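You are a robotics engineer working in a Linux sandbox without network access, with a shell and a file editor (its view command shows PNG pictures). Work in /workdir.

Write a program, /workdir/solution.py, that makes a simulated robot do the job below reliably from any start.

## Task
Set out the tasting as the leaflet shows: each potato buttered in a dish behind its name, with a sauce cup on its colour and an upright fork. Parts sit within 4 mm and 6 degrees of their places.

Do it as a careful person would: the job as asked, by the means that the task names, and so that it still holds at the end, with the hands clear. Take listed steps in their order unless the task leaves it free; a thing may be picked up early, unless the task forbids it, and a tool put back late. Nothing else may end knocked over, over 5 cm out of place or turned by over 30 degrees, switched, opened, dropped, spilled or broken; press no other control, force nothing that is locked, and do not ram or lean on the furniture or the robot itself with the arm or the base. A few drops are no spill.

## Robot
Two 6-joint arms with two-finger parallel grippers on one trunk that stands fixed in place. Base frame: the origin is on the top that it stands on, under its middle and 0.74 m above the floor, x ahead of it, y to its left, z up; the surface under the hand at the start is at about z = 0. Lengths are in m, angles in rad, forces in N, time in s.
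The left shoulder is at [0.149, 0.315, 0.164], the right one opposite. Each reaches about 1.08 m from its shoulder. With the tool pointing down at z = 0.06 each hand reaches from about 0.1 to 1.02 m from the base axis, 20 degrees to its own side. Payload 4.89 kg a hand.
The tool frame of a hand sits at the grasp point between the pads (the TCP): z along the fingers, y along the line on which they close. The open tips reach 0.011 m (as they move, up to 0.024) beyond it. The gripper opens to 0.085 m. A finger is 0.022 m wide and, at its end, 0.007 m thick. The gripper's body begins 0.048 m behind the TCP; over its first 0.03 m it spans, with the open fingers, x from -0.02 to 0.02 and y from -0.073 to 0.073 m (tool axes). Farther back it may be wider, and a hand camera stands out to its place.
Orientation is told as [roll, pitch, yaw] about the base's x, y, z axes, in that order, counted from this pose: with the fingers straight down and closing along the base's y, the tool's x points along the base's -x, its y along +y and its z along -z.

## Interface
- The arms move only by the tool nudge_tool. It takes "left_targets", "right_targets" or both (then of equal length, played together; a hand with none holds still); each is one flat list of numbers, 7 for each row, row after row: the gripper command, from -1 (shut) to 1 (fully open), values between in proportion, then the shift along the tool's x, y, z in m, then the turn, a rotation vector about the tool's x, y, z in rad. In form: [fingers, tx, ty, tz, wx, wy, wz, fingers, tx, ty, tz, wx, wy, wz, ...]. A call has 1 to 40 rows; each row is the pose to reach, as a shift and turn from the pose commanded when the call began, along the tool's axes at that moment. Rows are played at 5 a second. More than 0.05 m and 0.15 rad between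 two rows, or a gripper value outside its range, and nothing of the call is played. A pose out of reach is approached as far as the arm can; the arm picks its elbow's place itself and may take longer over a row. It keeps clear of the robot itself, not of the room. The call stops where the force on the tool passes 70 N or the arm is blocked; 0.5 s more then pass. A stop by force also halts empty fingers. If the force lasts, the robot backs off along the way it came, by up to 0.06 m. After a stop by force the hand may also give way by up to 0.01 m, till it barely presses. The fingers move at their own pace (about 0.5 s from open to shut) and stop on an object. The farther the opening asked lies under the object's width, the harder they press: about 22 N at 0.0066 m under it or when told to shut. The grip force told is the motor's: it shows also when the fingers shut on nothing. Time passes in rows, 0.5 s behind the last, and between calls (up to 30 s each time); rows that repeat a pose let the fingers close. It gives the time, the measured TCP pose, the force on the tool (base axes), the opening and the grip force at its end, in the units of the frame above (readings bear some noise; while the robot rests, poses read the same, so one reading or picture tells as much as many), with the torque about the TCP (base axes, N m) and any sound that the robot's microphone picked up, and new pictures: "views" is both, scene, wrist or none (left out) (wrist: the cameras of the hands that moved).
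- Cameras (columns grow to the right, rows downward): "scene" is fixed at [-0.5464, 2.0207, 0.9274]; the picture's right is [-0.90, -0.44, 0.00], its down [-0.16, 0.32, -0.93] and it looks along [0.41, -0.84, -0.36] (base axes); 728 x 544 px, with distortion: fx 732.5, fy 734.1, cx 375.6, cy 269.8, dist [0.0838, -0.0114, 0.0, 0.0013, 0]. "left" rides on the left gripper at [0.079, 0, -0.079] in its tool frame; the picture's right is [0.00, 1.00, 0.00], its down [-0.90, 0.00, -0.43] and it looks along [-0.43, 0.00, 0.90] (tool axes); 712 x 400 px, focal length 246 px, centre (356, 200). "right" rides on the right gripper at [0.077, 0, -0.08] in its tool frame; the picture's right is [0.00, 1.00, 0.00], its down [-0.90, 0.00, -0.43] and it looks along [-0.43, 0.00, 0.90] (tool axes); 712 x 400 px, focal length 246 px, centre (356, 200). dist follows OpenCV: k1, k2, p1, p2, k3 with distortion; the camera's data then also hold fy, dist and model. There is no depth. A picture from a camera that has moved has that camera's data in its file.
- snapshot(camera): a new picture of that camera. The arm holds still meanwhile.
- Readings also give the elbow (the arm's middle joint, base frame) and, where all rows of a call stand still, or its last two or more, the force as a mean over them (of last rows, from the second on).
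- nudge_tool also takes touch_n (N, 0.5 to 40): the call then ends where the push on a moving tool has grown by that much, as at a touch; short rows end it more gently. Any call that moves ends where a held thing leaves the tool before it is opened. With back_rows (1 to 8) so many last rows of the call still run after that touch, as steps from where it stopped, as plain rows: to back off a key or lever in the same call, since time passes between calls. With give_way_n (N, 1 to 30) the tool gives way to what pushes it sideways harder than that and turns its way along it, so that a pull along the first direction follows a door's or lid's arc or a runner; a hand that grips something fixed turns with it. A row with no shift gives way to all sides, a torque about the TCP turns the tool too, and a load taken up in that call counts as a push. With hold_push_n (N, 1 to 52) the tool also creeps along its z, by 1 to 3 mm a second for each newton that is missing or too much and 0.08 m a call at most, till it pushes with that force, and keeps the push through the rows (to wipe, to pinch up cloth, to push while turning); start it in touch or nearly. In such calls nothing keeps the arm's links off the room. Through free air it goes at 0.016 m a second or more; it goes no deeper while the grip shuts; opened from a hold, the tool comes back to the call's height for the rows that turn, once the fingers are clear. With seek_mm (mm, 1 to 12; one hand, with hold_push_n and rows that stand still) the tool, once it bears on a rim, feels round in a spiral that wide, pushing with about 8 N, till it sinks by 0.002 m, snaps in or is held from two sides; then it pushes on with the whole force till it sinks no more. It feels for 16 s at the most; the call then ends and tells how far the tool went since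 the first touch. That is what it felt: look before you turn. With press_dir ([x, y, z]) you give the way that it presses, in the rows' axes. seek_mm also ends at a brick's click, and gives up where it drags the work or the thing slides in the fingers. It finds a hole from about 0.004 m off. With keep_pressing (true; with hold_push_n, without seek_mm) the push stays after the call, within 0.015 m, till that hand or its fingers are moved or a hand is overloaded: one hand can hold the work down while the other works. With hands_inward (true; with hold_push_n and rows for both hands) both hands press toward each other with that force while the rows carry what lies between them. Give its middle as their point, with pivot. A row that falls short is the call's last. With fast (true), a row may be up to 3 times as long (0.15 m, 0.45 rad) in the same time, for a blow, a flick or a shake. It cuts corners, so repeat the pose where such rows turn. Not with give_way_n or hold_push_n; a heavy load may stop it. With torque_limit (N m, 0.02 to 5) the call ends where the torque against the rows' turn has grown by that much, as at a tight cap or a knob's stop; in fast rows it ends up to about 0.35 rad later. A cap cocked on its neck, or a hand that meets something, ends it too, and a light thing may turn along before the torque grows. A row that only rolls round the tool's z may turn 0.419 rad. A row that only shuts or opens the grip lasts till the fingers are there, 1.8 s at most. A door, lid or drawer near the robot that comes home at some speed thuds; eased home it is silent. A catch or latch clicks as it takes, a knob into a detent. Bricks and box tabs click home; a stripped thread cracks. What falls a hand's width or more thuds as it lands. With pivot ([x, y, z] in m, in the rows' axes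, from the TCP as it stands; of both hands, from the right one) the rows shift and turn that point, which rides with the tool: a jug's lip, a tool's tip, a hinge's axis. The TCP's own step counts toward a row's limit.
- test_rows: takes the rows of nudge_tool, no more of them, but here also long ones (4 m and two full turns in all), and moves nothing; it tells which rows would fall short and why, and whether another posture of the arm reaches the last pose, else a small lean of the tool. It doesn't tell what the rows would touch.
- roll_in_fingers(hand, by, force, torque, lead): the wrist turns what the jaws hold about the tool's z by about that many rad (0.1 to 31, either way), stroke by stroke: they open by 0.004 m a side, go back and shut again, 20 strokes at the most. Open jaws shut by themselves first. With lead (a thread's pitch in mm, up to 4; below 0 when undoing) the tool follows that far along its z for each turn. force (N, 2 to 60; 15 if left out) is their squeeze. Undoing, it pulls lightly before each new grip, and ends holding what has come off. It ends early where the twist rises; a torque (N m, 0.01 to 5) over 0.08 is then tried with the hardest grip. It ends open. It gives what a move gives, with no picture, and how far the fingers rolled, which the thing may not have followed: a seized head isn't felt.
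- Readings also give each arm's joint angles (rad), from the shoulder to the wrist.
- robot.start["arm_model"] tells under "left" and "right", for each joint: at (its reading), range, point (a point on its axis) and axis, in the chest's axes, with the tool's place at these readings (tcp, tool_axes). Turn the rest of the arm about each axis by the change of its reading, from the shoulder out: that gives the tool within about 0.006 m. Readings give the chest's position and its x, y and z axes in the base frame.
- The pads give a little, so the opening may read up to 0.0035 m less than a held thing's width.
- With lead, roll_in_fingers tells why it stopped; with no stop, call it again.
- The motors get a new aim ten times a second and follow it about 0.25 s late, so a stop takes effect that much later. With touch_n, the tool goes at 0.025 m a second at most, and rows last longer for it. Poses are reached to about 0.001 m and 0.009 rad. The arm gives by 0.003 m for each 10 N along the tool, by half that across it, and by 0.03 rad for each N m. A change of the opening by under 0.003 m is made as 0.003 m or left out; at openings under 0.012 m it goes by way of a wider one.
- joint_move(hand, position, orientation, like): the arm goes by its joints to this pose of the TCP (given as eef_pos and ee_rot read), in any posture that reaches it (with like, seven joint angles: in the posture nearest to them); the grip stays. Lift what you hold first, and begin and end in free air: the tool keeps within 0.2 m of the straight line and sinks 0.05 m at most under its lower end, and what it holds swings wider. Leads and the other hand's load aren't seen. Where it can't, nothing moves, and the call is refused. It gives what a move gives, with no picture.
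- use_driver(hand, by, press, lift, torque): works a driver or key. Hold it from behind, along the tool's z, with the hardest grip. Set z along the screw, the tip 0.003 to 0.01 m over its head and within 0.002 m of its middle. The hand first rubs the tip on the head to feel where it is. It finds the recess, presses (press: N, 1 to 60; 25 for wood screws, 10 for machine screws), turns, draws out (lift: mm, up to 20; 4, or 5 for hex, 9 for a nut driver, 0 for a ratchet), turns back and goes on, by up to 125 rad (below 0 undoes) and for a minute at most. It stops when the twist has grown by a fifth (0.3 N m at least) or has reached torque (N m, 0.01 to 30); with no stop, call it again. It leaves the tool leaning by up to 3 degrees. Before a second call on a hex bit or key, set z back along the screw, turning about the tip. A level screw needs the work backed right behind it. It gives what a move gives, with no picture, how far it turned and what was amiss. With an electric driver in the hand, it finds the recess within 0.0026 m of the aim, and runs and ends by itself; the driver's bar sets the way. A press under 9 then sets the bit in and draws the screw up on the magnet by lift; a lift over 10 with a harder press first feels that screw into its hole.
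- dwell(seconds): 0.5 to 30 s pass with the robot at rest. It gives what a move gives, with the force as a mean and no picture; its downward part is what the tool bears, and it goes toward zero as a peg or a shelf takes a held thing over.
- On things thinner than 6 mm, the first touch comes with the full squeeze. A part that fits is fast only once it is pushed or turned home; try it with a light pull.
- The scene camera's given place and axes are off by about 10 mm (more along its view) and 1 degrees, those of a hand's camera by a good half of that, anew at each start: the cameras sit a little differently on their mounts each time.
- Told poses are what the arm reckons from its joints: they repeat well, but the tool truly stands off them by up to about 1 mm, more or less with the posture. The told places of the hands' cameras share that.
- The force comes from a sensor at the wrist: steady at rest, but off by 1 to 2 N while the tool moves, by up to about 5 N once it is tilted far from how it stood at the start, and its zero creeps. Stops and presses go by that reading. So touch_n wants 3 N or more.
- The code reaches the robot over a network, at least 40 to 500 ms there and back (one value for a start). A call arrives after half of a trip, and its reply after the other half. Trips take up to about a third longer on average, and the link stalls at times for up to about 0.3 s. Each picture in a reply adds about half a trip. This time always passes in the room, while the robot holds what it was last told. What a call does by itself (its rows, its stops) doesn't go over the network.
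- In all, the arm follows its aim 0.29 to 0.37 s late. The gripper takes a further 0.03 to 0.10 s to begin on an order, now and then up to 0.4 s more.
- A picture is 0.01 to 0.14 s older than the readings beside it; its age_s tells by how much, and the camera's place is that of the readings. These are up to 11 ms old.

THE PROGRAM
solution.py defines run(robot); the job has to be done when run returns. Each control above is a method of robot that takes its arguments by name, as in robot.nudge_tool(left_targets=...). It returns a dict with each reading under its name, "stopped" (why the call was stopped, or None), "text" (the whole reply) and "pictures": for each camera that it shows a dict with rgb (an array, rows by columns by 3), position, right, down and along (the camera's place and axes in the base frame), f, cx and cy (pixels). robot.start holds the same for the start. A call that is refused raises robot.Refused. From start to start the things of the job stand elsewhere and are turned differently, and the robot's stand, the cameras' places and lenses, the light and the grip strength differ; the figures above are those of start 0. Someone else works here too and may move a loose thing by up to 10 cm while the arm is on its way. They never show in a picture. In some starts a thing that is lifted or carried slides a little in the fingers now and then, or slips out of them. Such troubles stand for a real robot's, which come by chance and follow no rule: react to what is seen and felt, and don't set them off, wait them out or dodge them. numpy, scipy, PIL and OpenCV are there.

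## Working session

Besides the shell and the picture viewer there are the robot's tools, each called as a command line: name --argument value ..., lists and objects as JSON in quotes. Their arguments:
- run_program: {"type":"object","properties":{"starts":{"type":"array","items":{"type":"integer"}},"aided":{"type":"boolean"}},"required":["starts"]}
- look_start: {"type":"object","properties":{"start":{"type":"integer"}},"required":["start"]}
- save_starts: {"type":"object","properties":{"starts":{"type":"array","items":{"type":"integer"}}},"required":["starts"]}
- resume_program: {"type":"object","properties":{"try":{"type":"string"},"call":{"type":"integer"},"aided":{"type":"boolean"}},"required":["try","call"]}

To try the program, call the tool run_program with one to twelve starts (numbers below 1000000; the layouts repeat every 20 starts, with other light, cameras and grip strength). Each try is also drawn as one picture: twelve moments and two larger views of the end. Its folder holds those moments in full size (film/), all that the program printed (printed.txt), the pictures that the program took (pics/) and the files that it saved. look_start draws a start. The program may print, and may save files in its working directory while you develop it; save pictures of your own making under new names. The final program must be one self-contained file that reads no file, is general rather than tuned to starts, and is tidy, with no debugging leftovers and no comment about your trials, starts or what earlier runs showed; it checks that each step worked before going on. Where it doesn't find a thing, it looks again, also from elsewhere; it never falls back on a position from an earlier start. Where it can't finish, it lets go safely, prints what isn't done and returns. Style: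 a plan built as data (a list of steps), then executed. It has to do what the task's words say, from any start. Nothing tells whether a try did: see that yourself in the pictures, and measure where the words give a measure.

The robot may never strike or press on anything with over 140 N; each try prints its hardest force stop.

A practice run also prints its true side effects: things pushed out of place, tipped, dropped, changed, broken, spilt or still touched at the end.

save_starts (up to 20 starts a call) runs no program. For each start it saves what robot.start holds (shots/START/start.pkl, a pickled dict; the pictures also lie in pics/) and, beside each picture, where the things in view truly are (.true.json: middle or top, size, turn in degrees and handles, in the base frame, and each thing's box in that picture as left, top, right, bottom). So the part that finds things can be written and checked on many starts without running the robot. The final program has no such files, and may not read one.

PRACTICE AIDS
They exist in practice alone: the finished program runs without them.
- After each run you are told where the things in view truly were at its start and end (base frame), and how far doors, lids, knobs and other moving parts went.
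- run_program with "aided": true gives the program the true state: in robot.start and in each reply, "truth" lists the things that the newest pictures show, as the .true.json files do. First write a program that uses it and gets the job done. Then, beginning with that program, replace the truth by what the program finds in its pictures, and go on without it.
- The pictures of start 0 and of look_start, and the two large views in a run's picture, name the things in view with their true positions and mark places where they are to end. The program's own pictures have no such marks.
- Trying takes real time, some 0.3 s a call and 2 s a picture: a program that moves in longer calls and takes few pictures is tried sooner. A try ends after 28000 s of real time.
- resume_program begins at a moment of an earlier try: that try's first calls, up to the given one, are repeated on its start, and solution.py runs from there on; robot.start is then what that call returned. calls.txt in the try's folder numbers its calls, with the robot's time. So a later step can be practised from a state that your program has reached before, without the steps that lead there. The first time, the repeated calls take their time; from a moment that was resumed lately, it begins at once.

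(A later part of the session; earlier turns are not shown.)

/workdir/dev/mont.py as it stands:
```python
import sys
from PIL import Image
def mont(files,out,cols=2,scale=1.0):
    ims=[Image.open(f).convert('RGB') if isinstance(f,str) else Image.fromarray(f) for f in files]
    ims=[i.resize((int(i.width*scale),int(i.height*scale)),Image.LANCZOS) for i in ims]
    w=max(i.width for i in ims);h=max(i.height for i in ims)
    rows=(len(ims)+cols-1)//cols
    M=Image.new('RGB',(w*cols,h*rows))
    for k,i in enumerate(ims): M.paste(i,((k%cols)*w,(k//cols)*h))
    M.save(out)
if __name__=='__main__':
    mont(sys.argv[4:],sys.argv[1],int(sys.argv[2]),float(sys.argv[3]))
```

View /workdir/dev/m1.png

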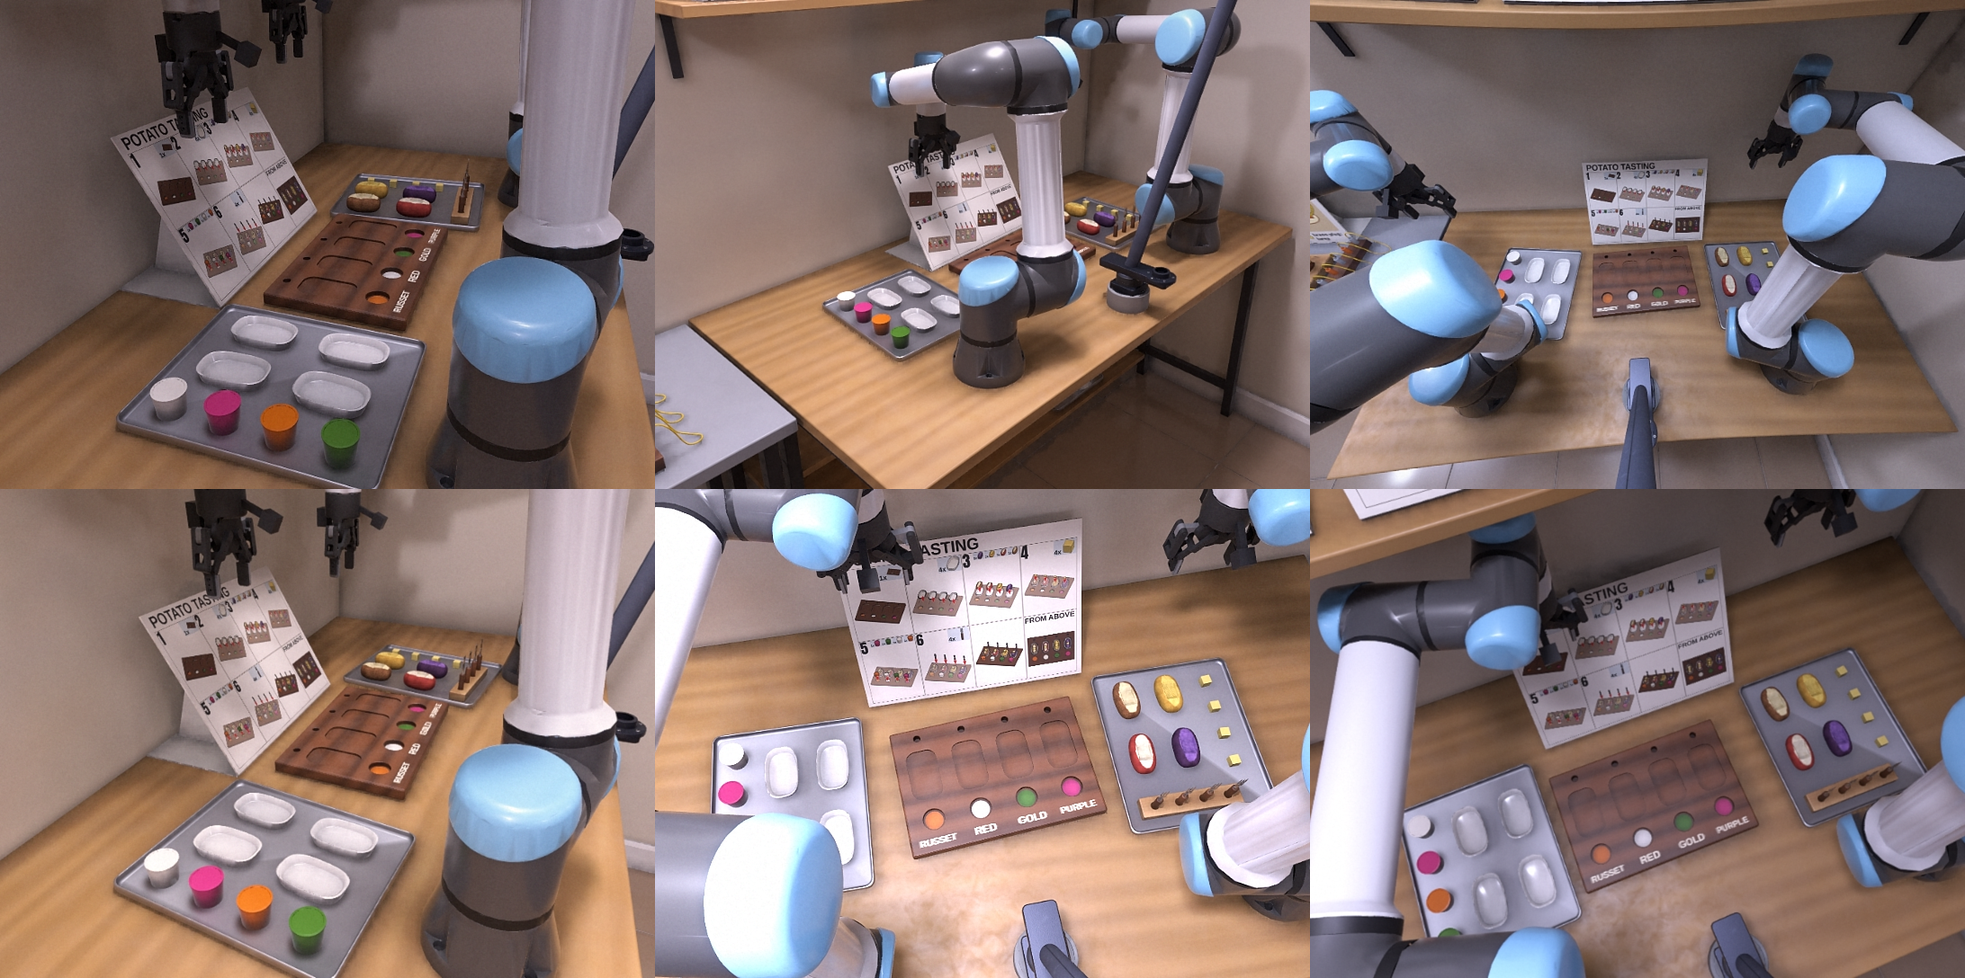

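View /workdir/dev/m2.png

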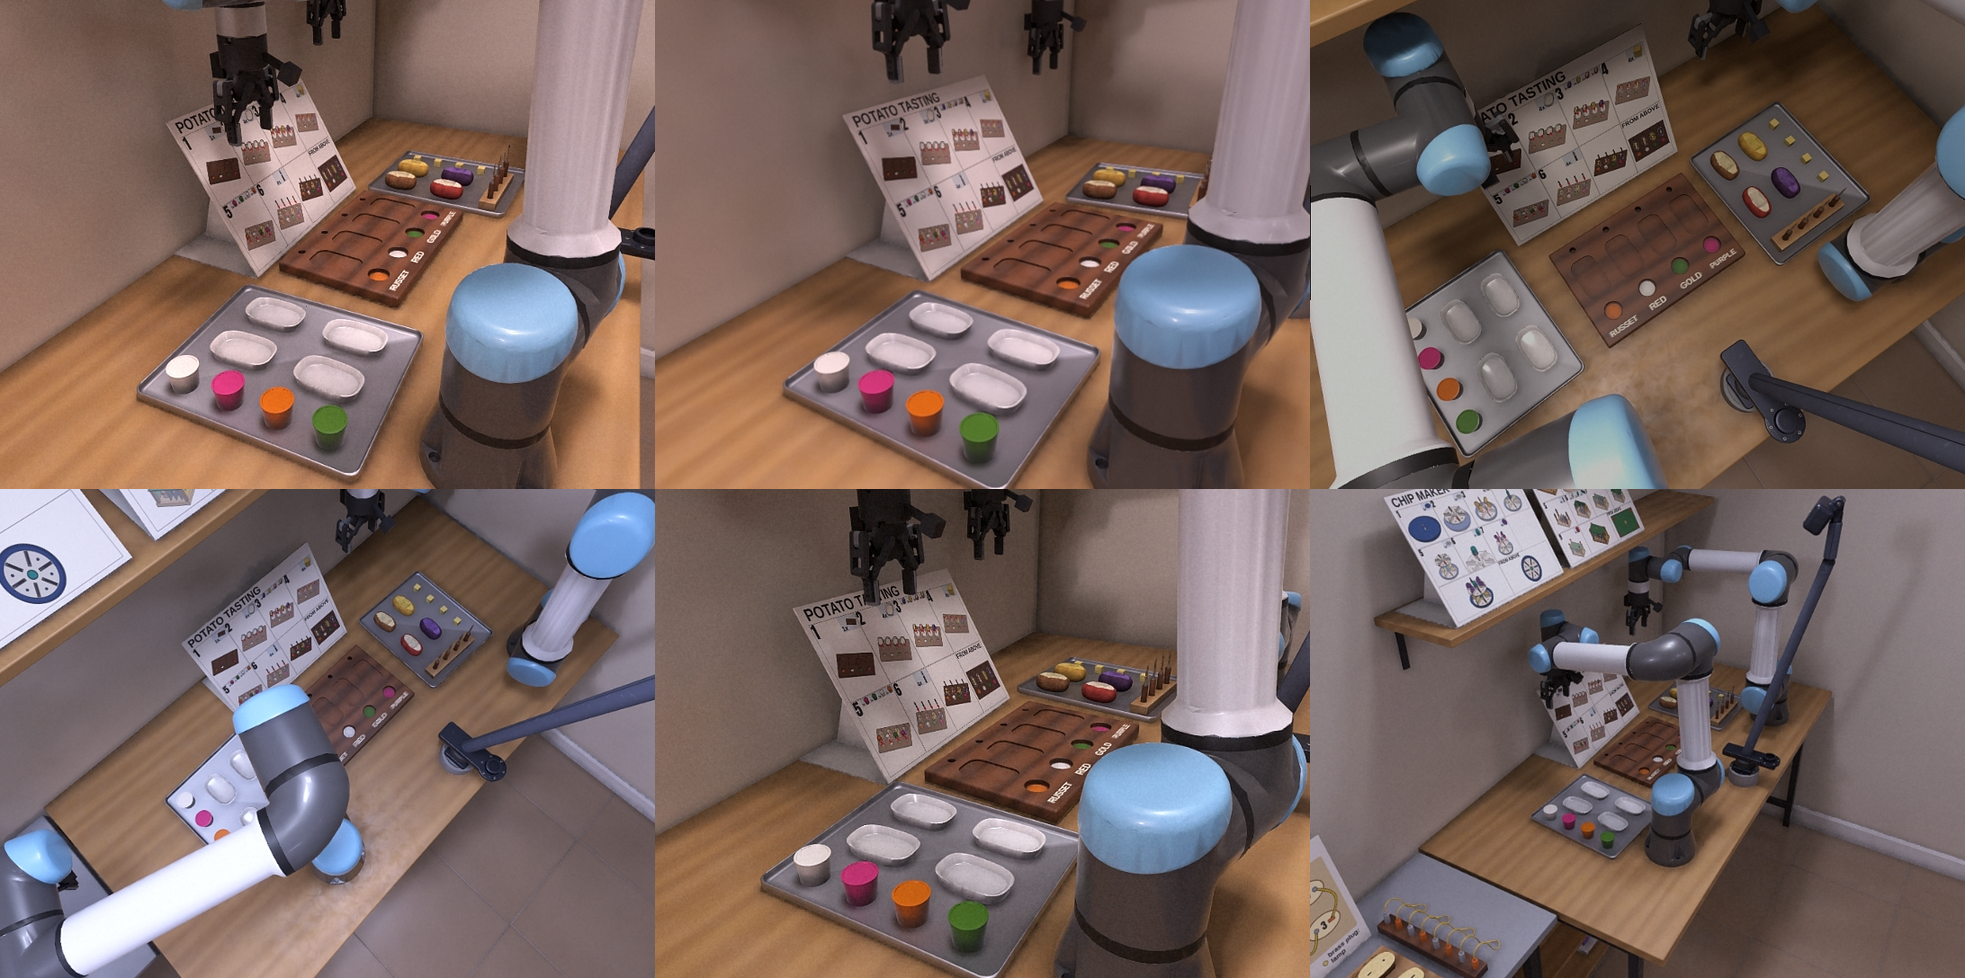

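look_start --start 4

```text
clock: 0.0
left_eef_pos: [0.4696, 0.3067, 0.2457]
left_ee_rot: [0.0, 0.0, 0.0]
left_ft_force: [0.0, 0.0, 0.0]
left_ft_torque: [0.0, 0.0, 0.0]
left_opening: 0.0853
left_grasp_force: 0.1
left_joint angles: [-0.051, -0.183, 0.0, 1.997, 1.813, 1.571, -0.051]
left_elbow: [-0.0171, 0.409, 0.582]
right_eef_pos: [0.5429, -0.1421, 0.277]
right_ee_rot: [0.0, 0.0, 0.0]
right_ft_force: [0.0, 0.0, 0.0]
right_ft_torque: [0.0, 0.0, 0.0]
right_opening: 0.0853
right_grasp_force: 0.0
right_joint angles: [0.279, 0.129, 0.0, 1.613, 1.74, 1.571, 0.279]
right_elbow: [0.1102, -0.398, 0.5858]
chest position: [-0.0001, -0.0, 0.1639]
chest axes: [[1.0, 0.0, 0.0], [0.0, 1.0, 0.0], [0.0, 0.0, 1.0]]
pictures: runs/002_start4/pics/000_scene.png, runs/002_start4/pics/000_right.png, runs/002_start4/pics/000_left.png
```

View /workdir/runs/002_start4/pics/000_scene.png

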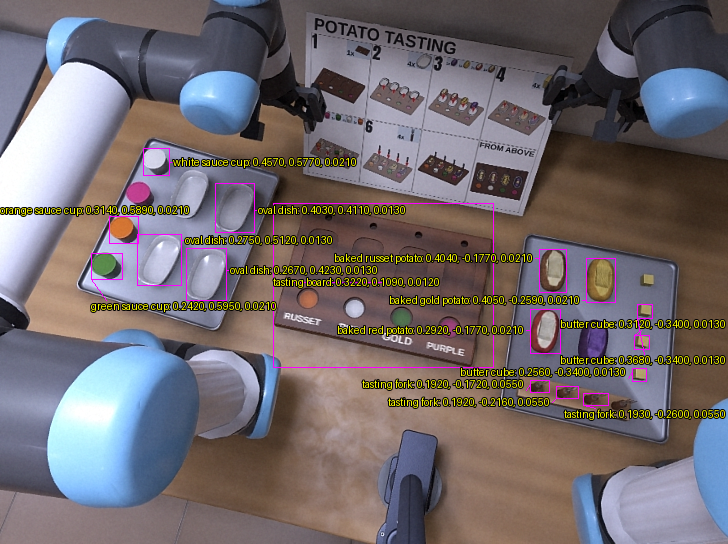

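```bash
cd /workdir; python3 - <<'E'
from PIL import Image
im=Image.open('shots/11/pics/000_scene.png').crop((180,20,720,430)); im.resize((im.width*3,im.height*3),Image.LANCZOS).save('dev/m1.png')
E
```

```text
(no output)
```

View /workdir/dev/m1.png

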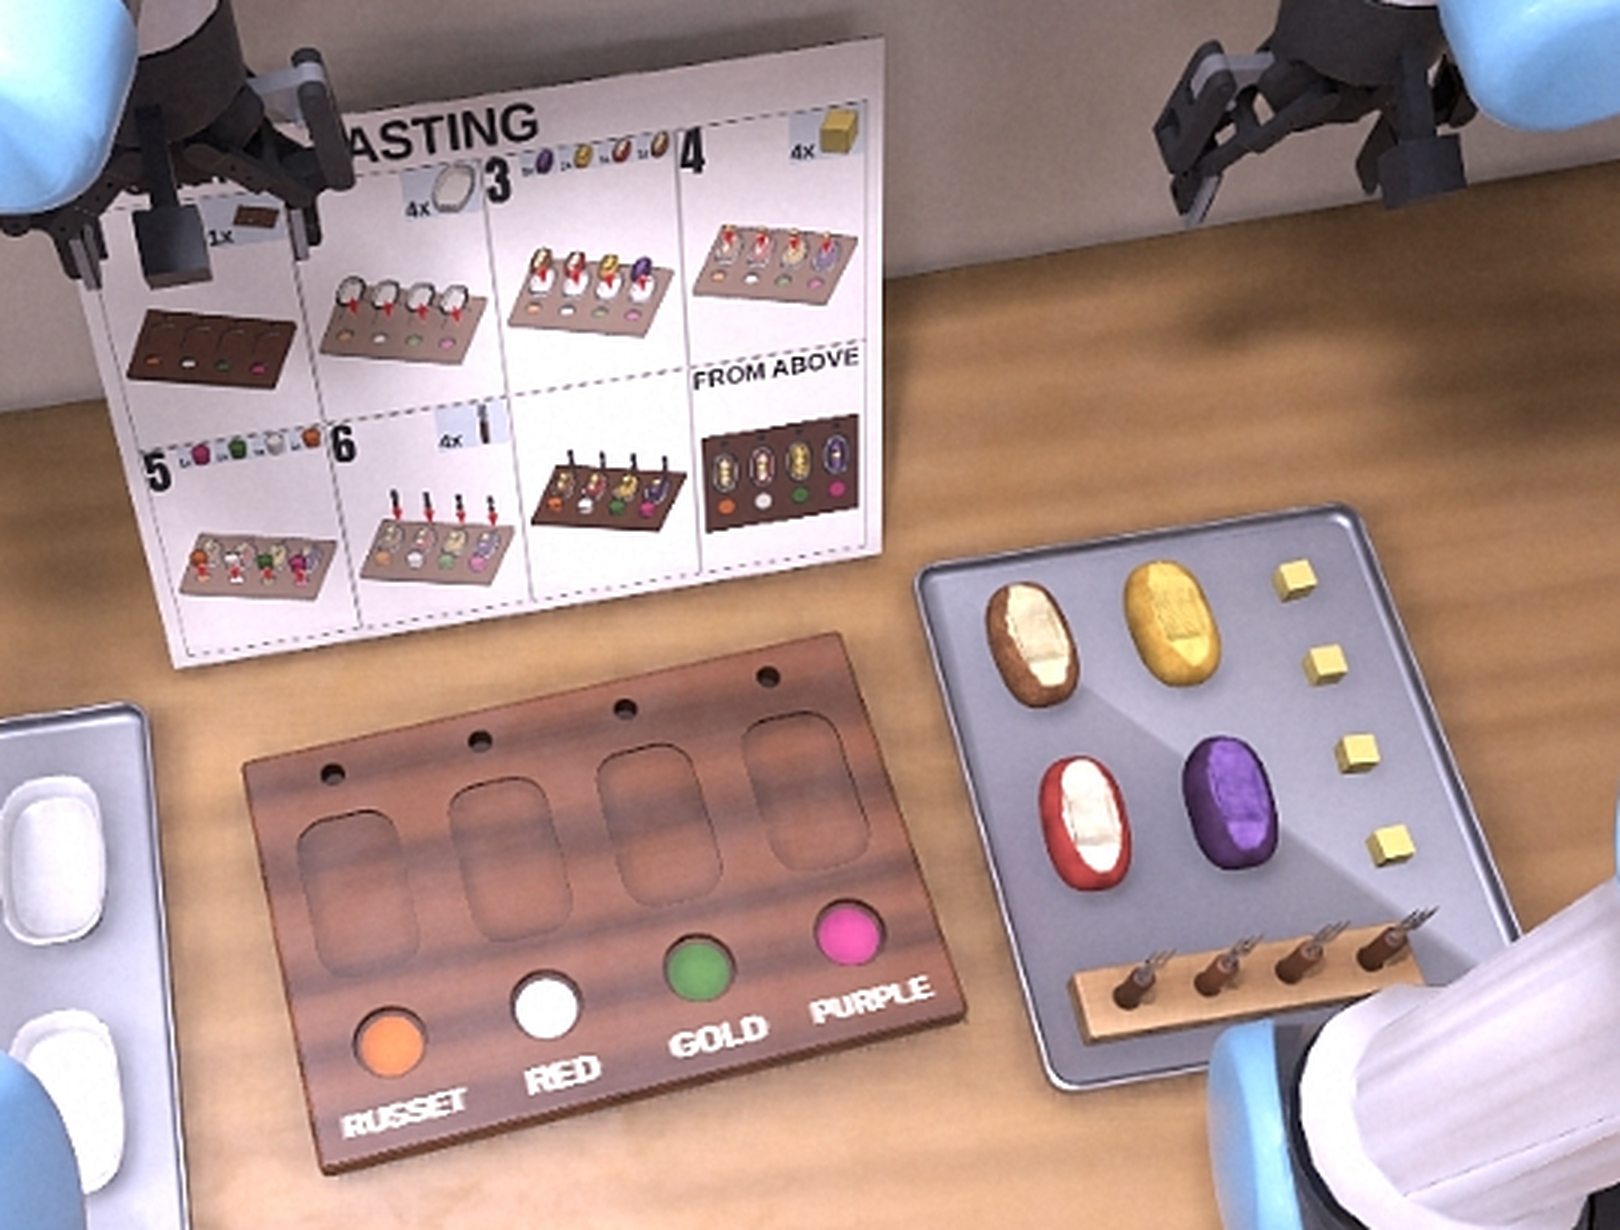

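```bash
cd /workdir; cat > dev/lib0.py <<'E'
import numpy as np, pickle, time, os
from scipy.spatial.transform import Rotation as Rot
R0=np.diag([-1.,1.,-1.])
def rpy(r=0,p=0,y=0): return Rot.from_euler('xyz',[r,p,y]).as_matrix()@R0
LOG=[]
class Arm:
    def __init__(s,robot,side):
        s.r=robot; s.side=side; s.grip=1.0; s.take(robot.start); s.cp=s.p.copy(); s.cR=s.R.copy()
    def take(s,o):
        s.o=o; s.p=np.array(o[s.side+'_eef_pos']); s.R=rpy(*o[s.side+'_ee_rot'])
        s.F=np.array(o[s.side+'_ft_force']); s.open=o[s.side+'_opening']; s.gf=o[s.side+'_grasp_force']
    def rows(s,way,step=0.045,turn=0.14):
        rows=[]; p,R=s.cp,s.cR
        for q,Q in way:
            q=np.array(q,float); Q=R if Q is None else Q
            w=Rot.from_matrix(R.T@Q).as_rotvec()
            n=max(1,int(np.ceil(max(np.linalg.norm(q-p)/step,np.linalg.norm(w)/turn))))
            for k in range(1,n+1): rows.append((p+(q-p)*k/n,R@Rot.from_rotvec(w*k/n).as_matrix()))
            p,R=q,Q
        return rows
    def flat(s,rows):
        return [float(v) for p,R in rows for v in [s.grip,*(s.cR.T@(p-s.cp)),*Rot.from_matrix(s.cR.T@R).as_rotvec()]]
    def go(s,*way,step=0.045,opening=None,**kw):
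        if opening is not None: s.grip=float(np.clip(opening/0.085*2-1,-1,1))
        rows=s.rows(way,step)
        while rows:
            part,rows=rows[:40],rows[40:]
            o=s.r.nudge_tool(**{s.side+'_targets':s.flat(part)},**kw); s.take(o)
            s.cp,s.cR=part[-1]
            e=s.p-s.cp; er=Rot.from_matrix(s.R@s.cR.T).as_rotvec()
            print(s.side,'t',o['clock'],'to',np.round(s.cp,4),'err',np.round(e*1000,1),np.round(er,3),'F',s.F,'op',s.open,s.gf,o['stopped'])
            if o['stopped'] or np.linalg.norm(e)>0.005:
                print(o['text']); s.cp,s.cR=s.p.copy(),s.R.copy(); return False
        return True
    def test(s,*way):
        o=s.r.test_rows(**{s.side+'_targets':s.flat([(np.array(p,float),R) for p,R in way])})
        return o
    def snap(s,tag=''):
        o=s.r.snapshot(camera=s.side)
        LOG.append(dict(tag=tag,side=s.side,pic=o['pictures'][s.side],p=s.p,R=s.R,open=s.open,truth=o.get('truth'),keys={k:v for k,v in o.items() if k not in('pictures','truth')}))
        return o
def dump(): pickle.dump(LOG,open('log.pkl','wb'))
E
cat > dev/e1.py <<'E'
def run(robot):
    print(os.getcwd(), os.cpu_count(), [a for a in dir(robot) if not a.startswith('_')])
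    L=Arm(robot,'left'); R=Arm(robot,'right')
    try:
        L.go(([0.40,0.40,0.25],rpy(0,0.44,0))); o=L.snap('ltray'); print(o['text']); print(o['truth']); print(L.o['text'])
        L.go(([0.36,0.36,0.14],rpy(0,0,0))); L.snap('ltray')
        L.go(([0.42,0.32,0.07],rpy(0,0,0))); L.snap('dish')
        L.go(([0.42,0.48,0.08],rpy(0,0,0))); L.snap('cup')
        L.go(([0.36,0.36,0.14],rpy(0,0,0)),([0.34,0.10,0.20],rpy(0,0.44,0))); L.snap('board')
        L.go(([0.43,0.12,0.15],rpy(0,-0.6,0))); L.snap('leaf')
        L.go(([0.40,0.45,0.25],rpy(0,0,0)))
        R.go(([0.36,-0.33,0.22],rpy(0,0.44,0))); o=R.snap('rtray'); print(o['truth'])
        for y in (-0.257,-0.301,-0.345,-0.389):
          for yaw in (0,1.57,-1.57,3.0):
            for pitch in (0,0.4):
              o=R.test(([0.2,y,0.16],Rot.from_euler('y',pitch).as_matrix()@rpy(0,0,yaw)),([0.2,y,0.06],Rot.from_euler('y',pitch).as_matrix()@rpy(0,0,yaw)))
              print(y,yaw,pitch,o)
        R.go(([0.30,-0.32,0.13],rpy(0,0.9,0))); R.snap('forks')
        R.go(([0.40,-0.29,0.09],rpy(0,0,0))); R.snap('pot')
        R.go(([0.44,-0.29,0.07],rpy(0,0.44,0))); R.snap('pot')
        R.go(([0.40,-0.2,0.15],rpy(0,0.44,0)),([0.40,0.03,0.13],rpy(0,0.44,0))); R.snap('board')
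        R.go(([0.43,-0.05,0.07],rpy(0,0.0,0))); R.snap('board')
        R.go(([0.31,-0.05,0.07],rpy(0,0.0,0))); R.snap('board')
        R.go(([0.46,-0.06,0.14],rpy(0,-0.5,0))); R.snap('leaf')
        R.go(([0.46,0.06,0.14],rpy(0,-0.5,0))); R.snap('leaf')
        R.go(([0.40,-0.3,0.25],rpy(0,0,0)))
    finally: dump()
E
cat dev/lib0.py dev/e1.py > solution.py
```

```text
(no output)
```

run_program --starts '[0]' --aided true

```text
start 0: the program ran to its end; ended at 41 s after 64 calls; force stops 0; side effects: none; picture: runs/003_start0/film.png
truly, at the start (base frame, m): tasting board middle [0.363, 0.03, 0.012], turned -91.0 degrees; oval dish middle [0.285, 0.308, 0.013], turned -85.0 degrees; baked russet potato middle [0.405, -0.251, 0.021], turned 7.0 degrees; butter cube middle [0.265, -0.422, 0.013], turned -84.0 degrees; orange sauce cup middle [0.307, 0.479, 0.021], turned -87.0 degrees; tasting fork middle [0.193, -0.257, 0.055], turned -87.0 degrees; oval dish middle [0.28, 0.398, 0.013], turned -90.0 degrees; baked red potato middle [0.293, -0.257, 0.021], turned 0.0 degrees; white sauce cup middle [0.451, 0.488, 0.021], turned -87.0 degrees; tasting fork middle [0.195, -0.301, 0.055], turned -87.0 degrees; oval dish middle [0.421, 0.316, 0.013], turned -88.0 degrees; baked gold potato middle [0.41, -0.333, 0.021], turned 5.0 degrees; butter cube middle [0.377, -0.416, 0.013], turned -86.0 degrees; green sauce cup middle [0.235, 0.475, 0.021], turned -87.0 degrees; tasting fork middle [0.198, -0.345, 0.055], turned -87.0 degrees; oval dish middle [0.416, 0.405, 0.013], turned -85.0 degrees
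truly, at the end (base frame, m): tasting board middle [0.363, 0.03, 0.012], turned -91.0 degrees; oval dish middle [0.285, 0.308, 0.013], turned -85.0 degrees; baked russet potato middle [0.405, -0.251, 0.021], turned 7.0 degrees; butter cube middle [0.265, -0.422, 0.013], turned -84.0 degrees; orange sauce cup middle [0.307, 0.479, 0.021], turned -87.0 degrees; tasting fork middle [0.193, -0.257, 0.055], turned -87.0 degrees; oval dish middle [0.28, 0.398, 0.013], turned -90.0 degrees; baked red potato middle [0.293, -0.257, 0.021], turned 0.0 degrees; butter cube middle [0.321, -0.419, 0.013], turned -91.0 degrees; white sauce cup middle [0.451, 0.488, 0.021], turned -87.0 degrees; tasting fork middle [0.195, -0.301, 0.055], turned -87.0 degrees; oval dish middle [0.421, 0.316, 0.013], turned -88.0 degrees; baked gold potato middle [0.41, -0.333, 0.021], turned 5.0 degrees; butter cube middle [0.377, -0.416, 0.013], turned -86.0 degrees; green sauce cup middle [0.235, 0.475, 0.021], turned -87.0 degrees; tasting fork middle [0.198, -0.345, 0.055], turned -87.0 degrees
entre': [0.28, 0.398, 0.013], 'size': [0.058, 0.097, 0.017], 'yaw': -90.0, 'tilt': 0, 'foot_top_z': [0.004, 0.021]}, {'name': 'baked red potato', 'centre': [0.293, -0.257, 0.021], 'size': [0.076, 0.044, 0.035], 'yaw': 0.0, 'tilt': 0, 'foot_top_z': [0.004, 0.039]}, {'name': 'butter cube', 'centre': [0.321, -0.419, 0.013], 'size': [0.017, 0.017, 0.017], 'yaw': -91.0, 'tilt': 0, 'foot_top_z': [0.004, 0.021]}, {'name': 'white sauce cup', 'centre': [0.451, 0.488, 0.021], 'size': [0.041, 0.041, 0.034], 'yaw': -87.0, 'tilt': 0, 'foot_top_z': [0.004, 0.038]}, {'name': 'tasting fork', 'centre': [0.195, -0.301, 0.055], 'size': [0.013, 0.012, 0.094], 'yaw': -87.0, 'tilt': 0, 'foot_top_z': [0.008, 0.102]}, {'name':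 'oval dish', 'centre': [0.421, 0.316, 0.013], 'size': [0.058, 0.097, 0.017], 'yaw': -88.0, 'tilt': 0, 'foot_top_z': [0.004, 0.021]}, {'name': 'baked gold potato', 'centre': [0.41, -0.333, 0.021], 'size': [0.077, 0.044, 0.035], 'yaw': 5.0, 'tilt': 0, 'foot_top_z': [0.004, 0.039]}, {'name': 'butter cube', 'centre': [0.377, -0.416, 0.013], 'size': [0.017, 0.017, 0.017], 'yaw': -86.0, 'tilt': 0, 'foot_top_z': [0.004, 0.021]}, {'name': 'green sauce cup', 'centre': [0.235, 0.475, 0.021], 'size': [0.041, 0.041, 0.034], 'yaw': -87.0, 'tilt': 0, 'foot_top_z': [0.004, 0.038]}, {'name': 'tasting fork', 'centre': [0.198, -0.345, 0.055], 'size': [0.013, 0.012, 0.094], 'yaw': -87.0, 'tilt': 0, 'foot_top_z': [0.008, 0.102]}], 'pictures': {}}
right t 23.9 to [ 0.3  -0.32  0.13] err [-0.2  0.   0.5] [-0.    -0.003 -0.002] F [-0.7 -1.3 -2.1] op 0.0851 0.0 None
right t 26.3 to [ 0.4  -0.29  0.09] err [-0.2 -0.5 -0.1] [ 0.002  0.007 -0.   ] F [-0.3 -0.6  0.4] op 0.0851 0.3 None
right t 28.1 to [ 0.44 -0.29  0.07] err [0.1 0.1 0.2] [-0.005  0.     0.   ] F [-0.6 -1.1 -0.9] op 0.0851 0.2 None
right t 31.0 to [0.4  0.03 0.13] err [-0.7  0.3  0.2] [-0.002 -0.     0.003] F [ 0.3 -1.1 -0.8] op 0.0851 0.0 None
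right t 32.8 to [ 0.43 -0.05  0.07] err [-0.4 -0.2  0.2] [-0.     0.006  0.002] F [0.3 0.2 0. ] op 0.0851 0.0 None
right t 34.6 to [ 0.31 -0.05  0.07] err [-0.4 -0.5  0.3] [-0.002 -0.     0.002] F [ 0.  -0.1 -0.3] op 0.0851 0.1 None
right t 36.5 to [ 0.46 -0.06  0.14] err [ 0.  -0.2  0.1] [ 0.     0.003 -0.002] F [-1.9  0.5  0.6] op 0.0851 0.1 None
right t 38.1 to [0.46 0.06 0.14] err [-0.3  0.1 -0.2] [-0.004 -0.003 -0.004] F [-1.5  0.9  0.4] op 0.0851 0.0 None
right t 41.0 to [ 0.4  -0.3   0.25] err [-0.3  0.1  0. ] [ 0.007 -0.007 -0.003] F [-0.3 -0.5 -0.2] op 0.0851 0.1 None
```

```bash
cd /workdir; ls runs/003_start0 runs/003_start0/pics; cut -c1-420 runs/003_start0/printed.txt | head -120
```

```text
runs/003_start0:
calls.txt
film
film.png
log.pkl
pics
printed.txt
solution.py

runs/003_start0/pics:
000_left.json
000_left.png
000_right.json
000_right.png
000_scene.json
000_scene.png
002_left.json
002_left.png
004_left.json
004_left.png
007_left.json
007_left.png
009_left.json
009_left.png
012_left.json
012_left.png
014_left.json
014_left.png
018_right.json
018_right.png
053_right.json
053_right.png
056_right.json
056_right.png
058_right.json
058_right.png
060_right.json
060_right.png
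063_right.json
063_right.png
065_right.json
065_right.png
067_right.json
067_right.png
070_right.json
070_right.png
/workdir/runs/003_start0 2 ['Refused', 'start']
left t 1.8 to [0.4  0.4  0.25] err [-0.3  0.  -0.3] [ 0.005 -0.002 -0.002] F [ 0.6  0.4 -0.7] op 0.0851 0.1 None
taken
[{'name': 'tasting board', 'centre': [0.363, 0.03, 0.012], 'size': [0.35, 0.235, 0.024], 'yaw': -91.0, 'tilt': 0, 'foot_top_z': [0.0, 0.024]}, {'name': 'oval dish', 'centre': [0.285, 0.308, 0.013], 'size': [0.058, 0.097, 0.017], 'yaw': -85.0, 'tilt': 0, 'foot_top_z': [0.004, 0.021]}, {'name': 'baked russet potato', 'centre': [0.405, -0.251, 0.021], 'size': [0.076, 0.044, 0.035], 'yaw': 7.0, 'tilt': 0, 'foot_top_z': [
clock: 1.8
left_eef_pos: [0.3997, 0.4, 0.2497]
left_ee_rot: [0.005, 0.438, 0.0]
left_ft_force: [0.6, 0.4, -0.7]
left_ft_torque: [-0.04, 0.13, 0.02]
left_opening: 0.0851
left_grasp_force: 0.1
left_joint angles: [-0.26, -0.127, 0.0, 1.892, 1.342, 1.686, -0.237]
left_elbow: [0.0101, 0.399, 0.586]
right_eef_pos: [0.5128, -0.2277, 0.2619]
right_ee_rot: [0.0, 0.0, 0.0]
right_ft_force: [-0.1, -0.2, 0.0]
right_ft_torque: [0.03, -0.02, 0.0]
right_opening: 0.0851
right_grasp_force: 0.1
right_joint angles: [0.126, -0.023, 0.0, 1.812, 1.789, 1.571, 0.126]
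right_elbow: [0.0499, -0.414, 0.5889]
left joints allow a turn about the tool's z of: [2.793, -3.142]
chest position: [-0.0, 0.0001, 0.1641]
chest axes: [[1.0, 0.0, 0.0], [0.0, 1.0, 0.0], [0.0, 0.0, 1.0]]
left t 3.6 to [0.36 0.36 0.14] err [-0.2 -0.1 -0.6] [ 0.     0.002 -0.002] F [0.2 0.4 0.8] op 0.0851 0.0 None
left t 5.2 to [0.42 0.32 0.07] err [ 0.   0.2 -0.3] [ 0.     0.002 -0.002] F [-0.3  0.1  0.6] op 0.0851 0.1 None
left t 7.1 to [0.42 0.48 0.08] err [ 0.   0.4 -0.7] [-0.005 -0.002 -0.002] F [-0.3 -0.5  0.7] op 0.0851 0.1 None
left t 10.4 to [0.34 0.1  0.2 ] err [-0.7  0.2 -0.2] [ 0.001 -0.    -0.   ] F [ 0.3  0.6 -1.5] op 0.0851 0.0 None
left t 13.1 to [0.43 0.12 0.15] err [-0.1  0.1  0. ] [ 0.002  0.003 -0.002] F [-1.  -0.3  1.6] op 0.0851 0.0 None
left t 15.7 to [0.4  0.45 0.25] err [-0.2 -0.1 -0.4] [-0.005 -0.005 -0.   ] F [-0.5  0.4  0.3] op 0.0851 0.2 None
right t 17.5 to [ 0.36 -0.33  0.22] err [-0.2  0.1  0.2] [ 0.008 -0.003 -0.002] F [ 0.4 -0.6 -0.4] op 0.0851 0.1 None
[{'name': 'tasting board', 'centre': [0.363, 0.03, 0.012], 'size': [0.35, 0.235, 0.024], 'yaw': -91.0, 'tilt': 0, 'foot_top_z': [0.0, 0.024]}, {'name': 'oval dish', 'centre': [0.285, 0.308, 0.013], 'size': [0.058, 0.097, 0.017], 'yaw': -85.0, 'tilt': 0, 'foot_top_z': [0.004, 0.021]}, {'name': 'baked russet potato', 'centre': [0.405, -0.251, 0.021], 'size': [0.076, 0.044, 0.035], 'yaw': 7.0, 'tilt': 0, 'foot_top_z': [
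-0.257 0 0 {'stopped': None, 'text': "right hand would fall short: row 2 (row 2: the arm would meet the robot's body; short by 0.056 m and 0.0 rad; no clear posture reaches the last pose from here; it does with the tool turned by [-0.262, 0.0, 0.0] rad about the base axes)", 'right hand would fall short': "row 2 (row 2: the arm would meet the robot's body; short by 0.056 m and 0.0 rad; no clear posture reaches the la
-0.257 0 0.4 {'stopped': None, 'text': 'every row is in reach', 'every row is in reach': '', 'truth': [{'name': 'tasting board', 'centre': [0.363, 0.03, 0.012], 'size': [0.35, 0.235, 0.024], 'yaw': -91.0, 'tilt': 0, 'foot_top_z': [0.0, 0.024]}, {'name': 'oval dish', 'centre': [0.285, 0.308, 0.013], 'size': [0.058, 0.097, 0.017], 'yaw': -85.0, 'tilt': 0, 'foot_top_z': [0.004, 0.021]}, {'name': 'baked russet potato', '
-0.257 1.57 0 {'stopped': None, 'text': 'every row is in reach', 'every row is in reach': '', 'truth': [{'name': 'tasting board', 'centre': [0.363, 0.03, 0.012], 'size': [0.35, 0.235, 0.024], 'yaw': -91.0, 'tilt': 0, 'foot_top_z': [0.0, 0.024]}, {'name': 'oval dish', 'centre': [0.285, 0.308, 0.013], 'size': [0.058, 0.097, 0.017], 'yaw': -85.0, 'tilt': 0, 'foot_top_z': [0.004, 0.021]}, {'name': 'baked russet potato', 
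-0.257 1.57 0.4 {'stopped': None, 'text': 'every row is in reach', 'every row is in reach': '', 'truth': [{'name': 'tasting board', 'centre': [0.363, 0.03, 0.012], 'size': [0.35, 0.235, 0.024], 'yaw': -91.0, 'tilt': 0, 'foot_top_z': [0.0, 0.024]}, {'name': 'oval dish', 'centre': [0.285, 0.308, 0.013], 'size': [0.058, 0.097, 0.017], 'yaw': -85.0, 'tilt': 0, 'foot_top_z': [0.004, 0.021]}, {'name': 'baked russet potato'
-0.257 -1.57 0 {'stopped': None, 'text': 'every row is in reach', 'every row is in reach': '', 'truth': [{'name': 'tasting board', 'centre': [0.363, 0.03, 0.012], 'size': [0.35, 0.235, 0.024], 'yaw': -91.0, 'tilt': 0, 'foot_top_z': [0.0, 0.024]}, {'name': 'oval dish', 'centre': [0.285, 0.308, 0.013], 'size': [0.058, 0.097, 0.017], 'yaw': -85.0, 'tilt': 0, 'foot_top_z': [0.004, 0.021]}, {'name': 'baked russet potato',
-0.257 -1.57 0.4 {'stopped': None, 'text': 'every row is in reach', 'every row is in reach': '', 'truth': [{'name': 'tasting board', 'centre': [0.363, 0.03, 0.012], 'size': [0.35, 0.235, 0.024], 'yaw': -91.0, 'tilt': 0, 'foot_top_z': [0.0, 0.024]}, {'name': 'oval dish', 'centre': [0.285, 0.308, 0.013], 'size': [0.058, 0.097, 0.017], 'yaw': -85.0, 'tilt': 0, 'foot_top_z': [0.004, 0.021]}, {'name': 'baked russet potato
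-0.257 3.0 0 {'stopped': None, 'text': 'every row is in reach', 'every row is in reach': '', 'truth': [{'name': 'tasting board', 'centre': [0.363, 0.03, 0.012], 'size': [0.35, 0.235, 0.024], 'yaw': -91.0, 'tilt': 0, 'foot_top_z': [0.0, 0.024]}, {'name': 'oval dish', 'centre': [0.285, 0.308, 0.013], 'size': [0.058, 0.097, 0.017], 'yaw': -85.0, 'tilt': 0, 'foot_top_z': [0.004, 0.021]}, {'name': 'baked russet potato', '
-0.257 3.0 0.4 {'stopped': None, 'text': 'every row is in reach', 'every row is in reach': '', 'truth': [{'name': 'tasting board', 'centre': [0.363, 0.03, 0.012], 'size': [0.35, 0.235, 0.024], 'yaw': -91.0, 'tilt': 0, 'foot_top_z': [0.0, 0.024]}, {'name': 'oval dish', 'centre': [0.285, 0.308, 0.013], 'size': [0.058, 0.097, 0.017], 'yaw': -85.0, 'tilt': 0, 'foot_top_z': [0.004, 0.021]}, {'name': 'baked russet potato',
-0.301 0 0 {'stopped': None, 'text': "right hand would fall short: row 2 (row 2: the arm would meet the robot's body; short by 0.096 m and 0.0 rad; no clear posture reaches the last pose from here; it does with the tool turned by [-0.524, 0.0, 0.0] rad about the base axes)", 'right hand would fall short': "row 2 (row 2: the arm would meet the robot's body; short by 0.096 m and 0.0 rad; no clear posture reaches the la
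-0.301 0 0.4 {'stopped': None, 'text': "right hand would fall short: row 2 (row 2: the arm would meet the robot's body; short by 0.014 m and 0.0 rad; no clear posture reaches the last pose from here; it does with the tool turned by [-0.244, 0.0, 0.105] rad about the base axes)", 'right hand would fall short': "row 2 (row 2: the arm would meet the robot's body; short by 0.014 m and 0.0 rad; no clear posture reaches th
-0.301 1.57 0 {'stopped': None, 'text': "right hand would fall short: row 1, 2 (row 1: the arm would meet the robot's body; short by 0.018 m and 0.157 rad; no clear posture reaches the last pose from here; it does with the tool turned by [-0.262, 0.0, 0.0] rad about the base axes)", 'right hand would fall short': "row 1, 2 (row 1: the arm would meet the robot's body; short by 0.018 m and 0.157 rad; no clear posture r
-0.301 1.57 0.4 {'stopped': None, 'text': "right hand would fall short: row 1, 2 (row 1: the arm would meet the robot's body; short by 0.007 m and 0.07 rad; no clear posture reaches the last pose from here; it does with the tool turned by [-0.175, -0.192, 0.07] rad about the base axes)", 'right hand would fall short': "row 1, 2 (row 1: the arm would meet the robot's body; short by 0.007 m and 0.07 rad; no clear postu
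-0.301 -1.57 0 {'stopped': None, 'text': "right hand would fall short: row 1, 2 (row 1: the arm would meet the robot's body; short by 0.029 m and 0.262 rad; no clear posture reaches the last pose from here; it does with the tool turned by [-0.262, 0.0, 0.0] rad about the base axes)", 'right hand would fall short': "row 1, 2 (row 1: the arm would meet the robot's body; short by 0.029 m and 0.262 rad; no clear posture 
-0.301 -1.57 0.4 {'stopped': None, 'text': "right hand would fall short: row 1, 2 (row 1: the arm would meet the robot's body; short by 0.007 m and 0.07 rad; no clear posture reaches the last pose from here; it does with the tool turned by [0.0, 0.262, 0.0] rad about the base axes)", 'right hand would fall short': "row 1, 2 (row 1: the arm would meet the robot's body; short by 0.007 m and 0.07 rad; no clear posture r
-0.301 3.0 0 {'stopped': None, 'text': 'right hand would fall short: row 2 (row 2: joint 6 at its end (1 is at the shoulder); short by 0.088 m and 0.017 rad; no clear posture reaches the last pose from here; it does with the tool turned by [-0.209, -0.157, 0.0] rad about the base axes)', 'right hand would fall short': 'row 2 (row 2: joint 6 at its end (1 is at the shoulder); short by 0.088 m and 0.017 rad; no clear p
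-0.301 3.0 0.4 {'stopped': None, 'text': 'every row is in reach', 'every row is in reach': '', 'truth': [{'name': 'tasting board', 'centre': [0.363, 0.03, 0.012], 'size': [0.35, 0.235, 0.024], 'yaw': -91.0, 'tilt': 0, 'foot_top_z': [0.0, 0.024]}, {'name': 'oval dish', 'centre': [0.285, 0.308, 0.013], 'size': [0.058, 0.097, 0.017], 'yaw': -85.0, 'tilt': 0, 'foot_top_z': [0.004, 0.021]}, {'name': 'baked russet potato',
-0.345 0 0 {'stopped': None, 'text': "right hand would fall short: row 1, 2 (row 1: the arm would meet the robot's body; short by 0.016 m and 0.035 rad; no clear posture reaches the last pose from here; it does with the tool turned by [-0.524, 0.0, 0.0] rad about the base axes)", 'right hand would fall short': "row 1, 2 (row 1: the arm would meet the robot's body; short by 0.016 m and 0.035 rad; no clear posture reac
-0.345 0 0.4 {'stopped': None, 'text': "right hand would fall short: row 2 (row 2: the arm would meet the robot's body; short by 0.038 m and 0.0 rad; no clear posture reaches the last pose from here; it does with the tool turned by [-0.244, 0.0, 0.105] rad about the base axes)", 'right hand would fall short': "row 2 (row 2: the arm would meet the robot's body; short by 0.038 m and 0.0 rad; no clear posture reaches th
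-0.345 1.57 0 {'stopped': None, 'text': "right hand would fall short: row 1, 2 (row 1: the arm would meet the robot's body; short by 0.031 m and 0.279 rad; no clear posture reaches the last pose from here; it does with the tool turned by [-0.524, 0.0, 0.0] rad about the base axes)", 'right hand would fall short': "row 1, 2 (row 1: the arm would meet the robot's body; short by 0.031 m and 0.279 rad; no clear posture r
-0.345 1.57 0.4 {'stopped': None, 'text': "right hand would fall short: row 1, 2 (row 1: the arm would meet the robot's body; short by 0.019 m and 0.175 rad; no clear posture reaches the last pose from here; it does with the tool turned by [-0.244, 0.0, 0.105] rad about the base axes)", 'right hand would fall short': "row 1, 2 (row 1: the arm would meet the robot's body; short by 0.019 m and 0.175 rad; no clear postu
-0.345 -1.57 0 {'stopped': None, 'text': "right hand would fall short: row 1, 2 (row 1: the arm would meet the robot's body; short by 0.038 m and 0.367 rad; no clear posture reaches the last pose from here; it does with the tool turned by [-0.524, 0.0, 0.0] rad about the base axes)", 'right hand would fall short': "row 1, 2 (row 1: the arm would meet the robot's body; short by 0.038 m and 0.367 rad; no clear posture 
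-0.345 -1.57 0.4 {'stopped': None, 'text': "right hand would fall short: row 1, 2 (row 1: the arm would meet the robot's body; short by 0.014 m and 0.122 rad; no clear posture reaches the last pose from here; it does with the tool turned by [0.0, 0.262, 0.0] rad about the base axes)", 'right hand would fall short': "row 1, 2 (row 1: the arm would meet the robot's body; short by 0.014 m and 0.122 rad; no clear posture
-0.345 3.0 0 {'stopped': None, 'text': 'right hand would fall short: row 1, 2 (row 1: joint 6 at its end (1 is at the shoulder); short by 0.015 m and 0.244 rad; no clear posture reaches the last pose from here; it does with the tool turned by [-0.262, 0.035, 0.0] rad about the base axes)', 'right hand would fall short': 'row 1, 2 (row 1: joint 6 at its end (1 is at the shoulder); short by 0.015 m and 0.244 rad; no cl
-0.345 3.0 0.4 {'stopped': None, 'text': 'right hand would fall short: row 1, 2 (row 1: joint 6 at its end (1 is at the shoulder); short by 0.009 m and 0.157 rad; another posture of the arm reaches the last pose)', 'right hand would fall short': 'row 1, 2 (row 1: joint 6 at its end (1 is at the shoulder); short by 0.009 m and 0.157 rad; another posture of the arm reaches the last pose)', 'truth': [{'name': 'tasting b
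-0.389 0 0 {'stopped': None, 'text': "right hand would fall short: row 1, 2 (row 1: the arm would meet the robot's body; short by 0.034 m and 0.087 rad; no clear posture reaches the last pose from here; it does with the tool turned by [-0.367, 0.367, 0.0] rad about the base axes)", 'right hand would fall short': "row 1, 2 (row 1: the arm would meet the robot's body; short by 0.034 m and 0.087 rad; no clear posture re
-0.389 0 0.4 {'stopped': None, 'text': "right hand would fall short: row 1, 2 (row 1: the arm would meet the robot's body; short by 0.013 m and 0.0 rad; no clear posture reaches the last pose from here; it does with the tool turned by [-0.244, 0.0, 0.105] rad about the base axes)", 'right hand would fall short': "row 1, 2 (row 1: the arm would meet the robot's body; short by 0.013 m and 0.0 rad; no clear posture reac
-0.389 1.57 0 {'stopped': None, 'text': "right hand would fall short: row 1, 2 (row 1: the arm would meet the robot's body; short by 0.04 m and 0.367 rad; no clear posture reaches the last pose from here; it does with the tool turned by [0.0, 0.524, 0.0] rad about the base axes)", 'right hand would fall short': "row 1, 2 (row 1: the arm would meet the robot's body; short by 0.04 m and 0.367 rad; no clear posture reac
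-0.389 1.57 0.4 {'stopped': None, 'text': "right hand would fall short: row 1, 2 (row 1: the arm would meet the robot's body; short by 0.014 m and 0.122 rad; no clear posture reaches the last pose from here; it does with the tool turned by [-0.175, 0.192, 0.07] rad about the base axes)", 'right hand would fall short': "row 1, 2 (row 1: the arm would meet the robot's body; short by 0.014 m and 0.122 rad; no clear post
-0.389 -1.57 0 {'stopped': None, 'text': "right hand would fall short: row 1, 2 (row 1: the arm would meet the robot's body; short by 0.04 m and 0.367 rad; no clear posture reaches the last pose from here; it does with the tool turned by [0.0, 0.524, 0.0] rad about the base axes)", 'right hand would fall short': "row 1, 2 (row 1: the arm would meet the robot's body; short by 0.04 m and 0.367 rad; no clear posture rea
-0.389 -1.57 0.4 {'stopped': None, 'text': "right hand would fall short: row 1, 2 (row 1: the arm would meet the robot's body; short by 0.003 m and 0.035 rad; no clear posture reaches the last pose from here; it does with the tool turned by [0.0, 0.262, 0.0] rad about the base axes)", 'right hand would fall short': "row 1, 2 (row 1: the arm would meet the robot's body; short by 0.003 m and 0.035 rad; no clear posture
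-0.389 3.0 0 {'stopped': None, 'text': 'right hand would fall short: row 1, 2 (row 1: joint 6 at its end (1 is at the shoulder); short by 0.027 m and 0.419 rad; no clear posture reaches the last pose from here; it does with the tool turned by [-0.524, 0.07, 0.0] rad about the base axes)', 'right hand would fall short': 'row 1, 2 (row 1: joint 6 at its end (1 is at the shoulder); short by 0.027 m and 0.419 rad; no cle
-0.389 3.0 0.4 {'stopped': None, 'text': 'right hand would fall short: row 1, 2 (row 1: joint 6 at its end (1 is at the shoulder); short by 0.019 m and 0.314 rad; another posture of the arm reaches the last pose)', 'right hand would fall short': 'row 1, 2 (row 1: joint 6 at its end (1 is at the shoulder); short by 0.019 m and 0.314 rad; another posture of the arm reaches the last pose)', 'truth': [{'name': 'tasting b
right t 23.9 to [ 0.3  -0.32  0.13] err [-0.2  0.   0.5] [-0.    -0.003 -0.002] F [-0.7 -1.3 -2.1] op 0.0851 0.0 None
right t 26.3 to [ 0.4  -0.29  0.09] err [-0.2 -0.5 -0.1] [ 0.002  0.007 -0.   ] F [-0.3 -0.6  0.4] op 0.0851 0.3 None
right t 28.1 to [ 0.44 -0.29  0.07] err [0.1 0.1 0.2] [-0.005  0.     0.   ] F [-0.6 -1.1 -0.9] op 0.0851 0.2 None
right t 31.0 to [0.4  0.03 0.13] err [-0.7  0.3  0.2] [-0.002 -0.     0.003] F [ 0.3 -1.1 -0.8] op 0.0851 0.0 None
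right t 32.8 to [ 0.43 -0.05  0.07] err [-0.4 -0.2  0.2] [-0.     0.006  0.002] F [0.3 0.2 0. ] op 0.0851 0.0 None
right t 34.6 to [ 0.31 -0.05  0.07] err [-0.4 -0.5  0.3] [-0.002 -0.     0.002] F [ 0.  -0.1 -0.3] op 0.0851 0.1 None
right t 36.5 to [ 0.46 -0.06  0.14] err [ 0.  -0.2  0.1] [ 0.     0.003 -0.002] F [-1.9  0.5  0.6] op 0.0851 0.1 None
right t 38.1 to [0.46 0.06 0.14] err [-0.3  0.1 -0.2] [-0.004 -0.003 -0.004] F [-1.5  0.9  0.4] op 0.0851 0.0 None
right t 41.0 to [ 0.4  -0.3   0.25] err [-0.3  0.1  0. ] [ 0.007 -0.007 -0.003] F [-0.3 -0.5 -0.2] op 0.0851 0.1 None
```

```bash
cd /workdir; P=runs/003_start0/pics; python3 dev/mont.py dev/m1.png 2 1.3 $P/{002,004,007,009,012,014}_left.png;  python3 dev/mont.py dev/m2.png 2 1.3 $P/{018,053,056,058,060,063,065,067}_right.png
```

```text
(no output)
```

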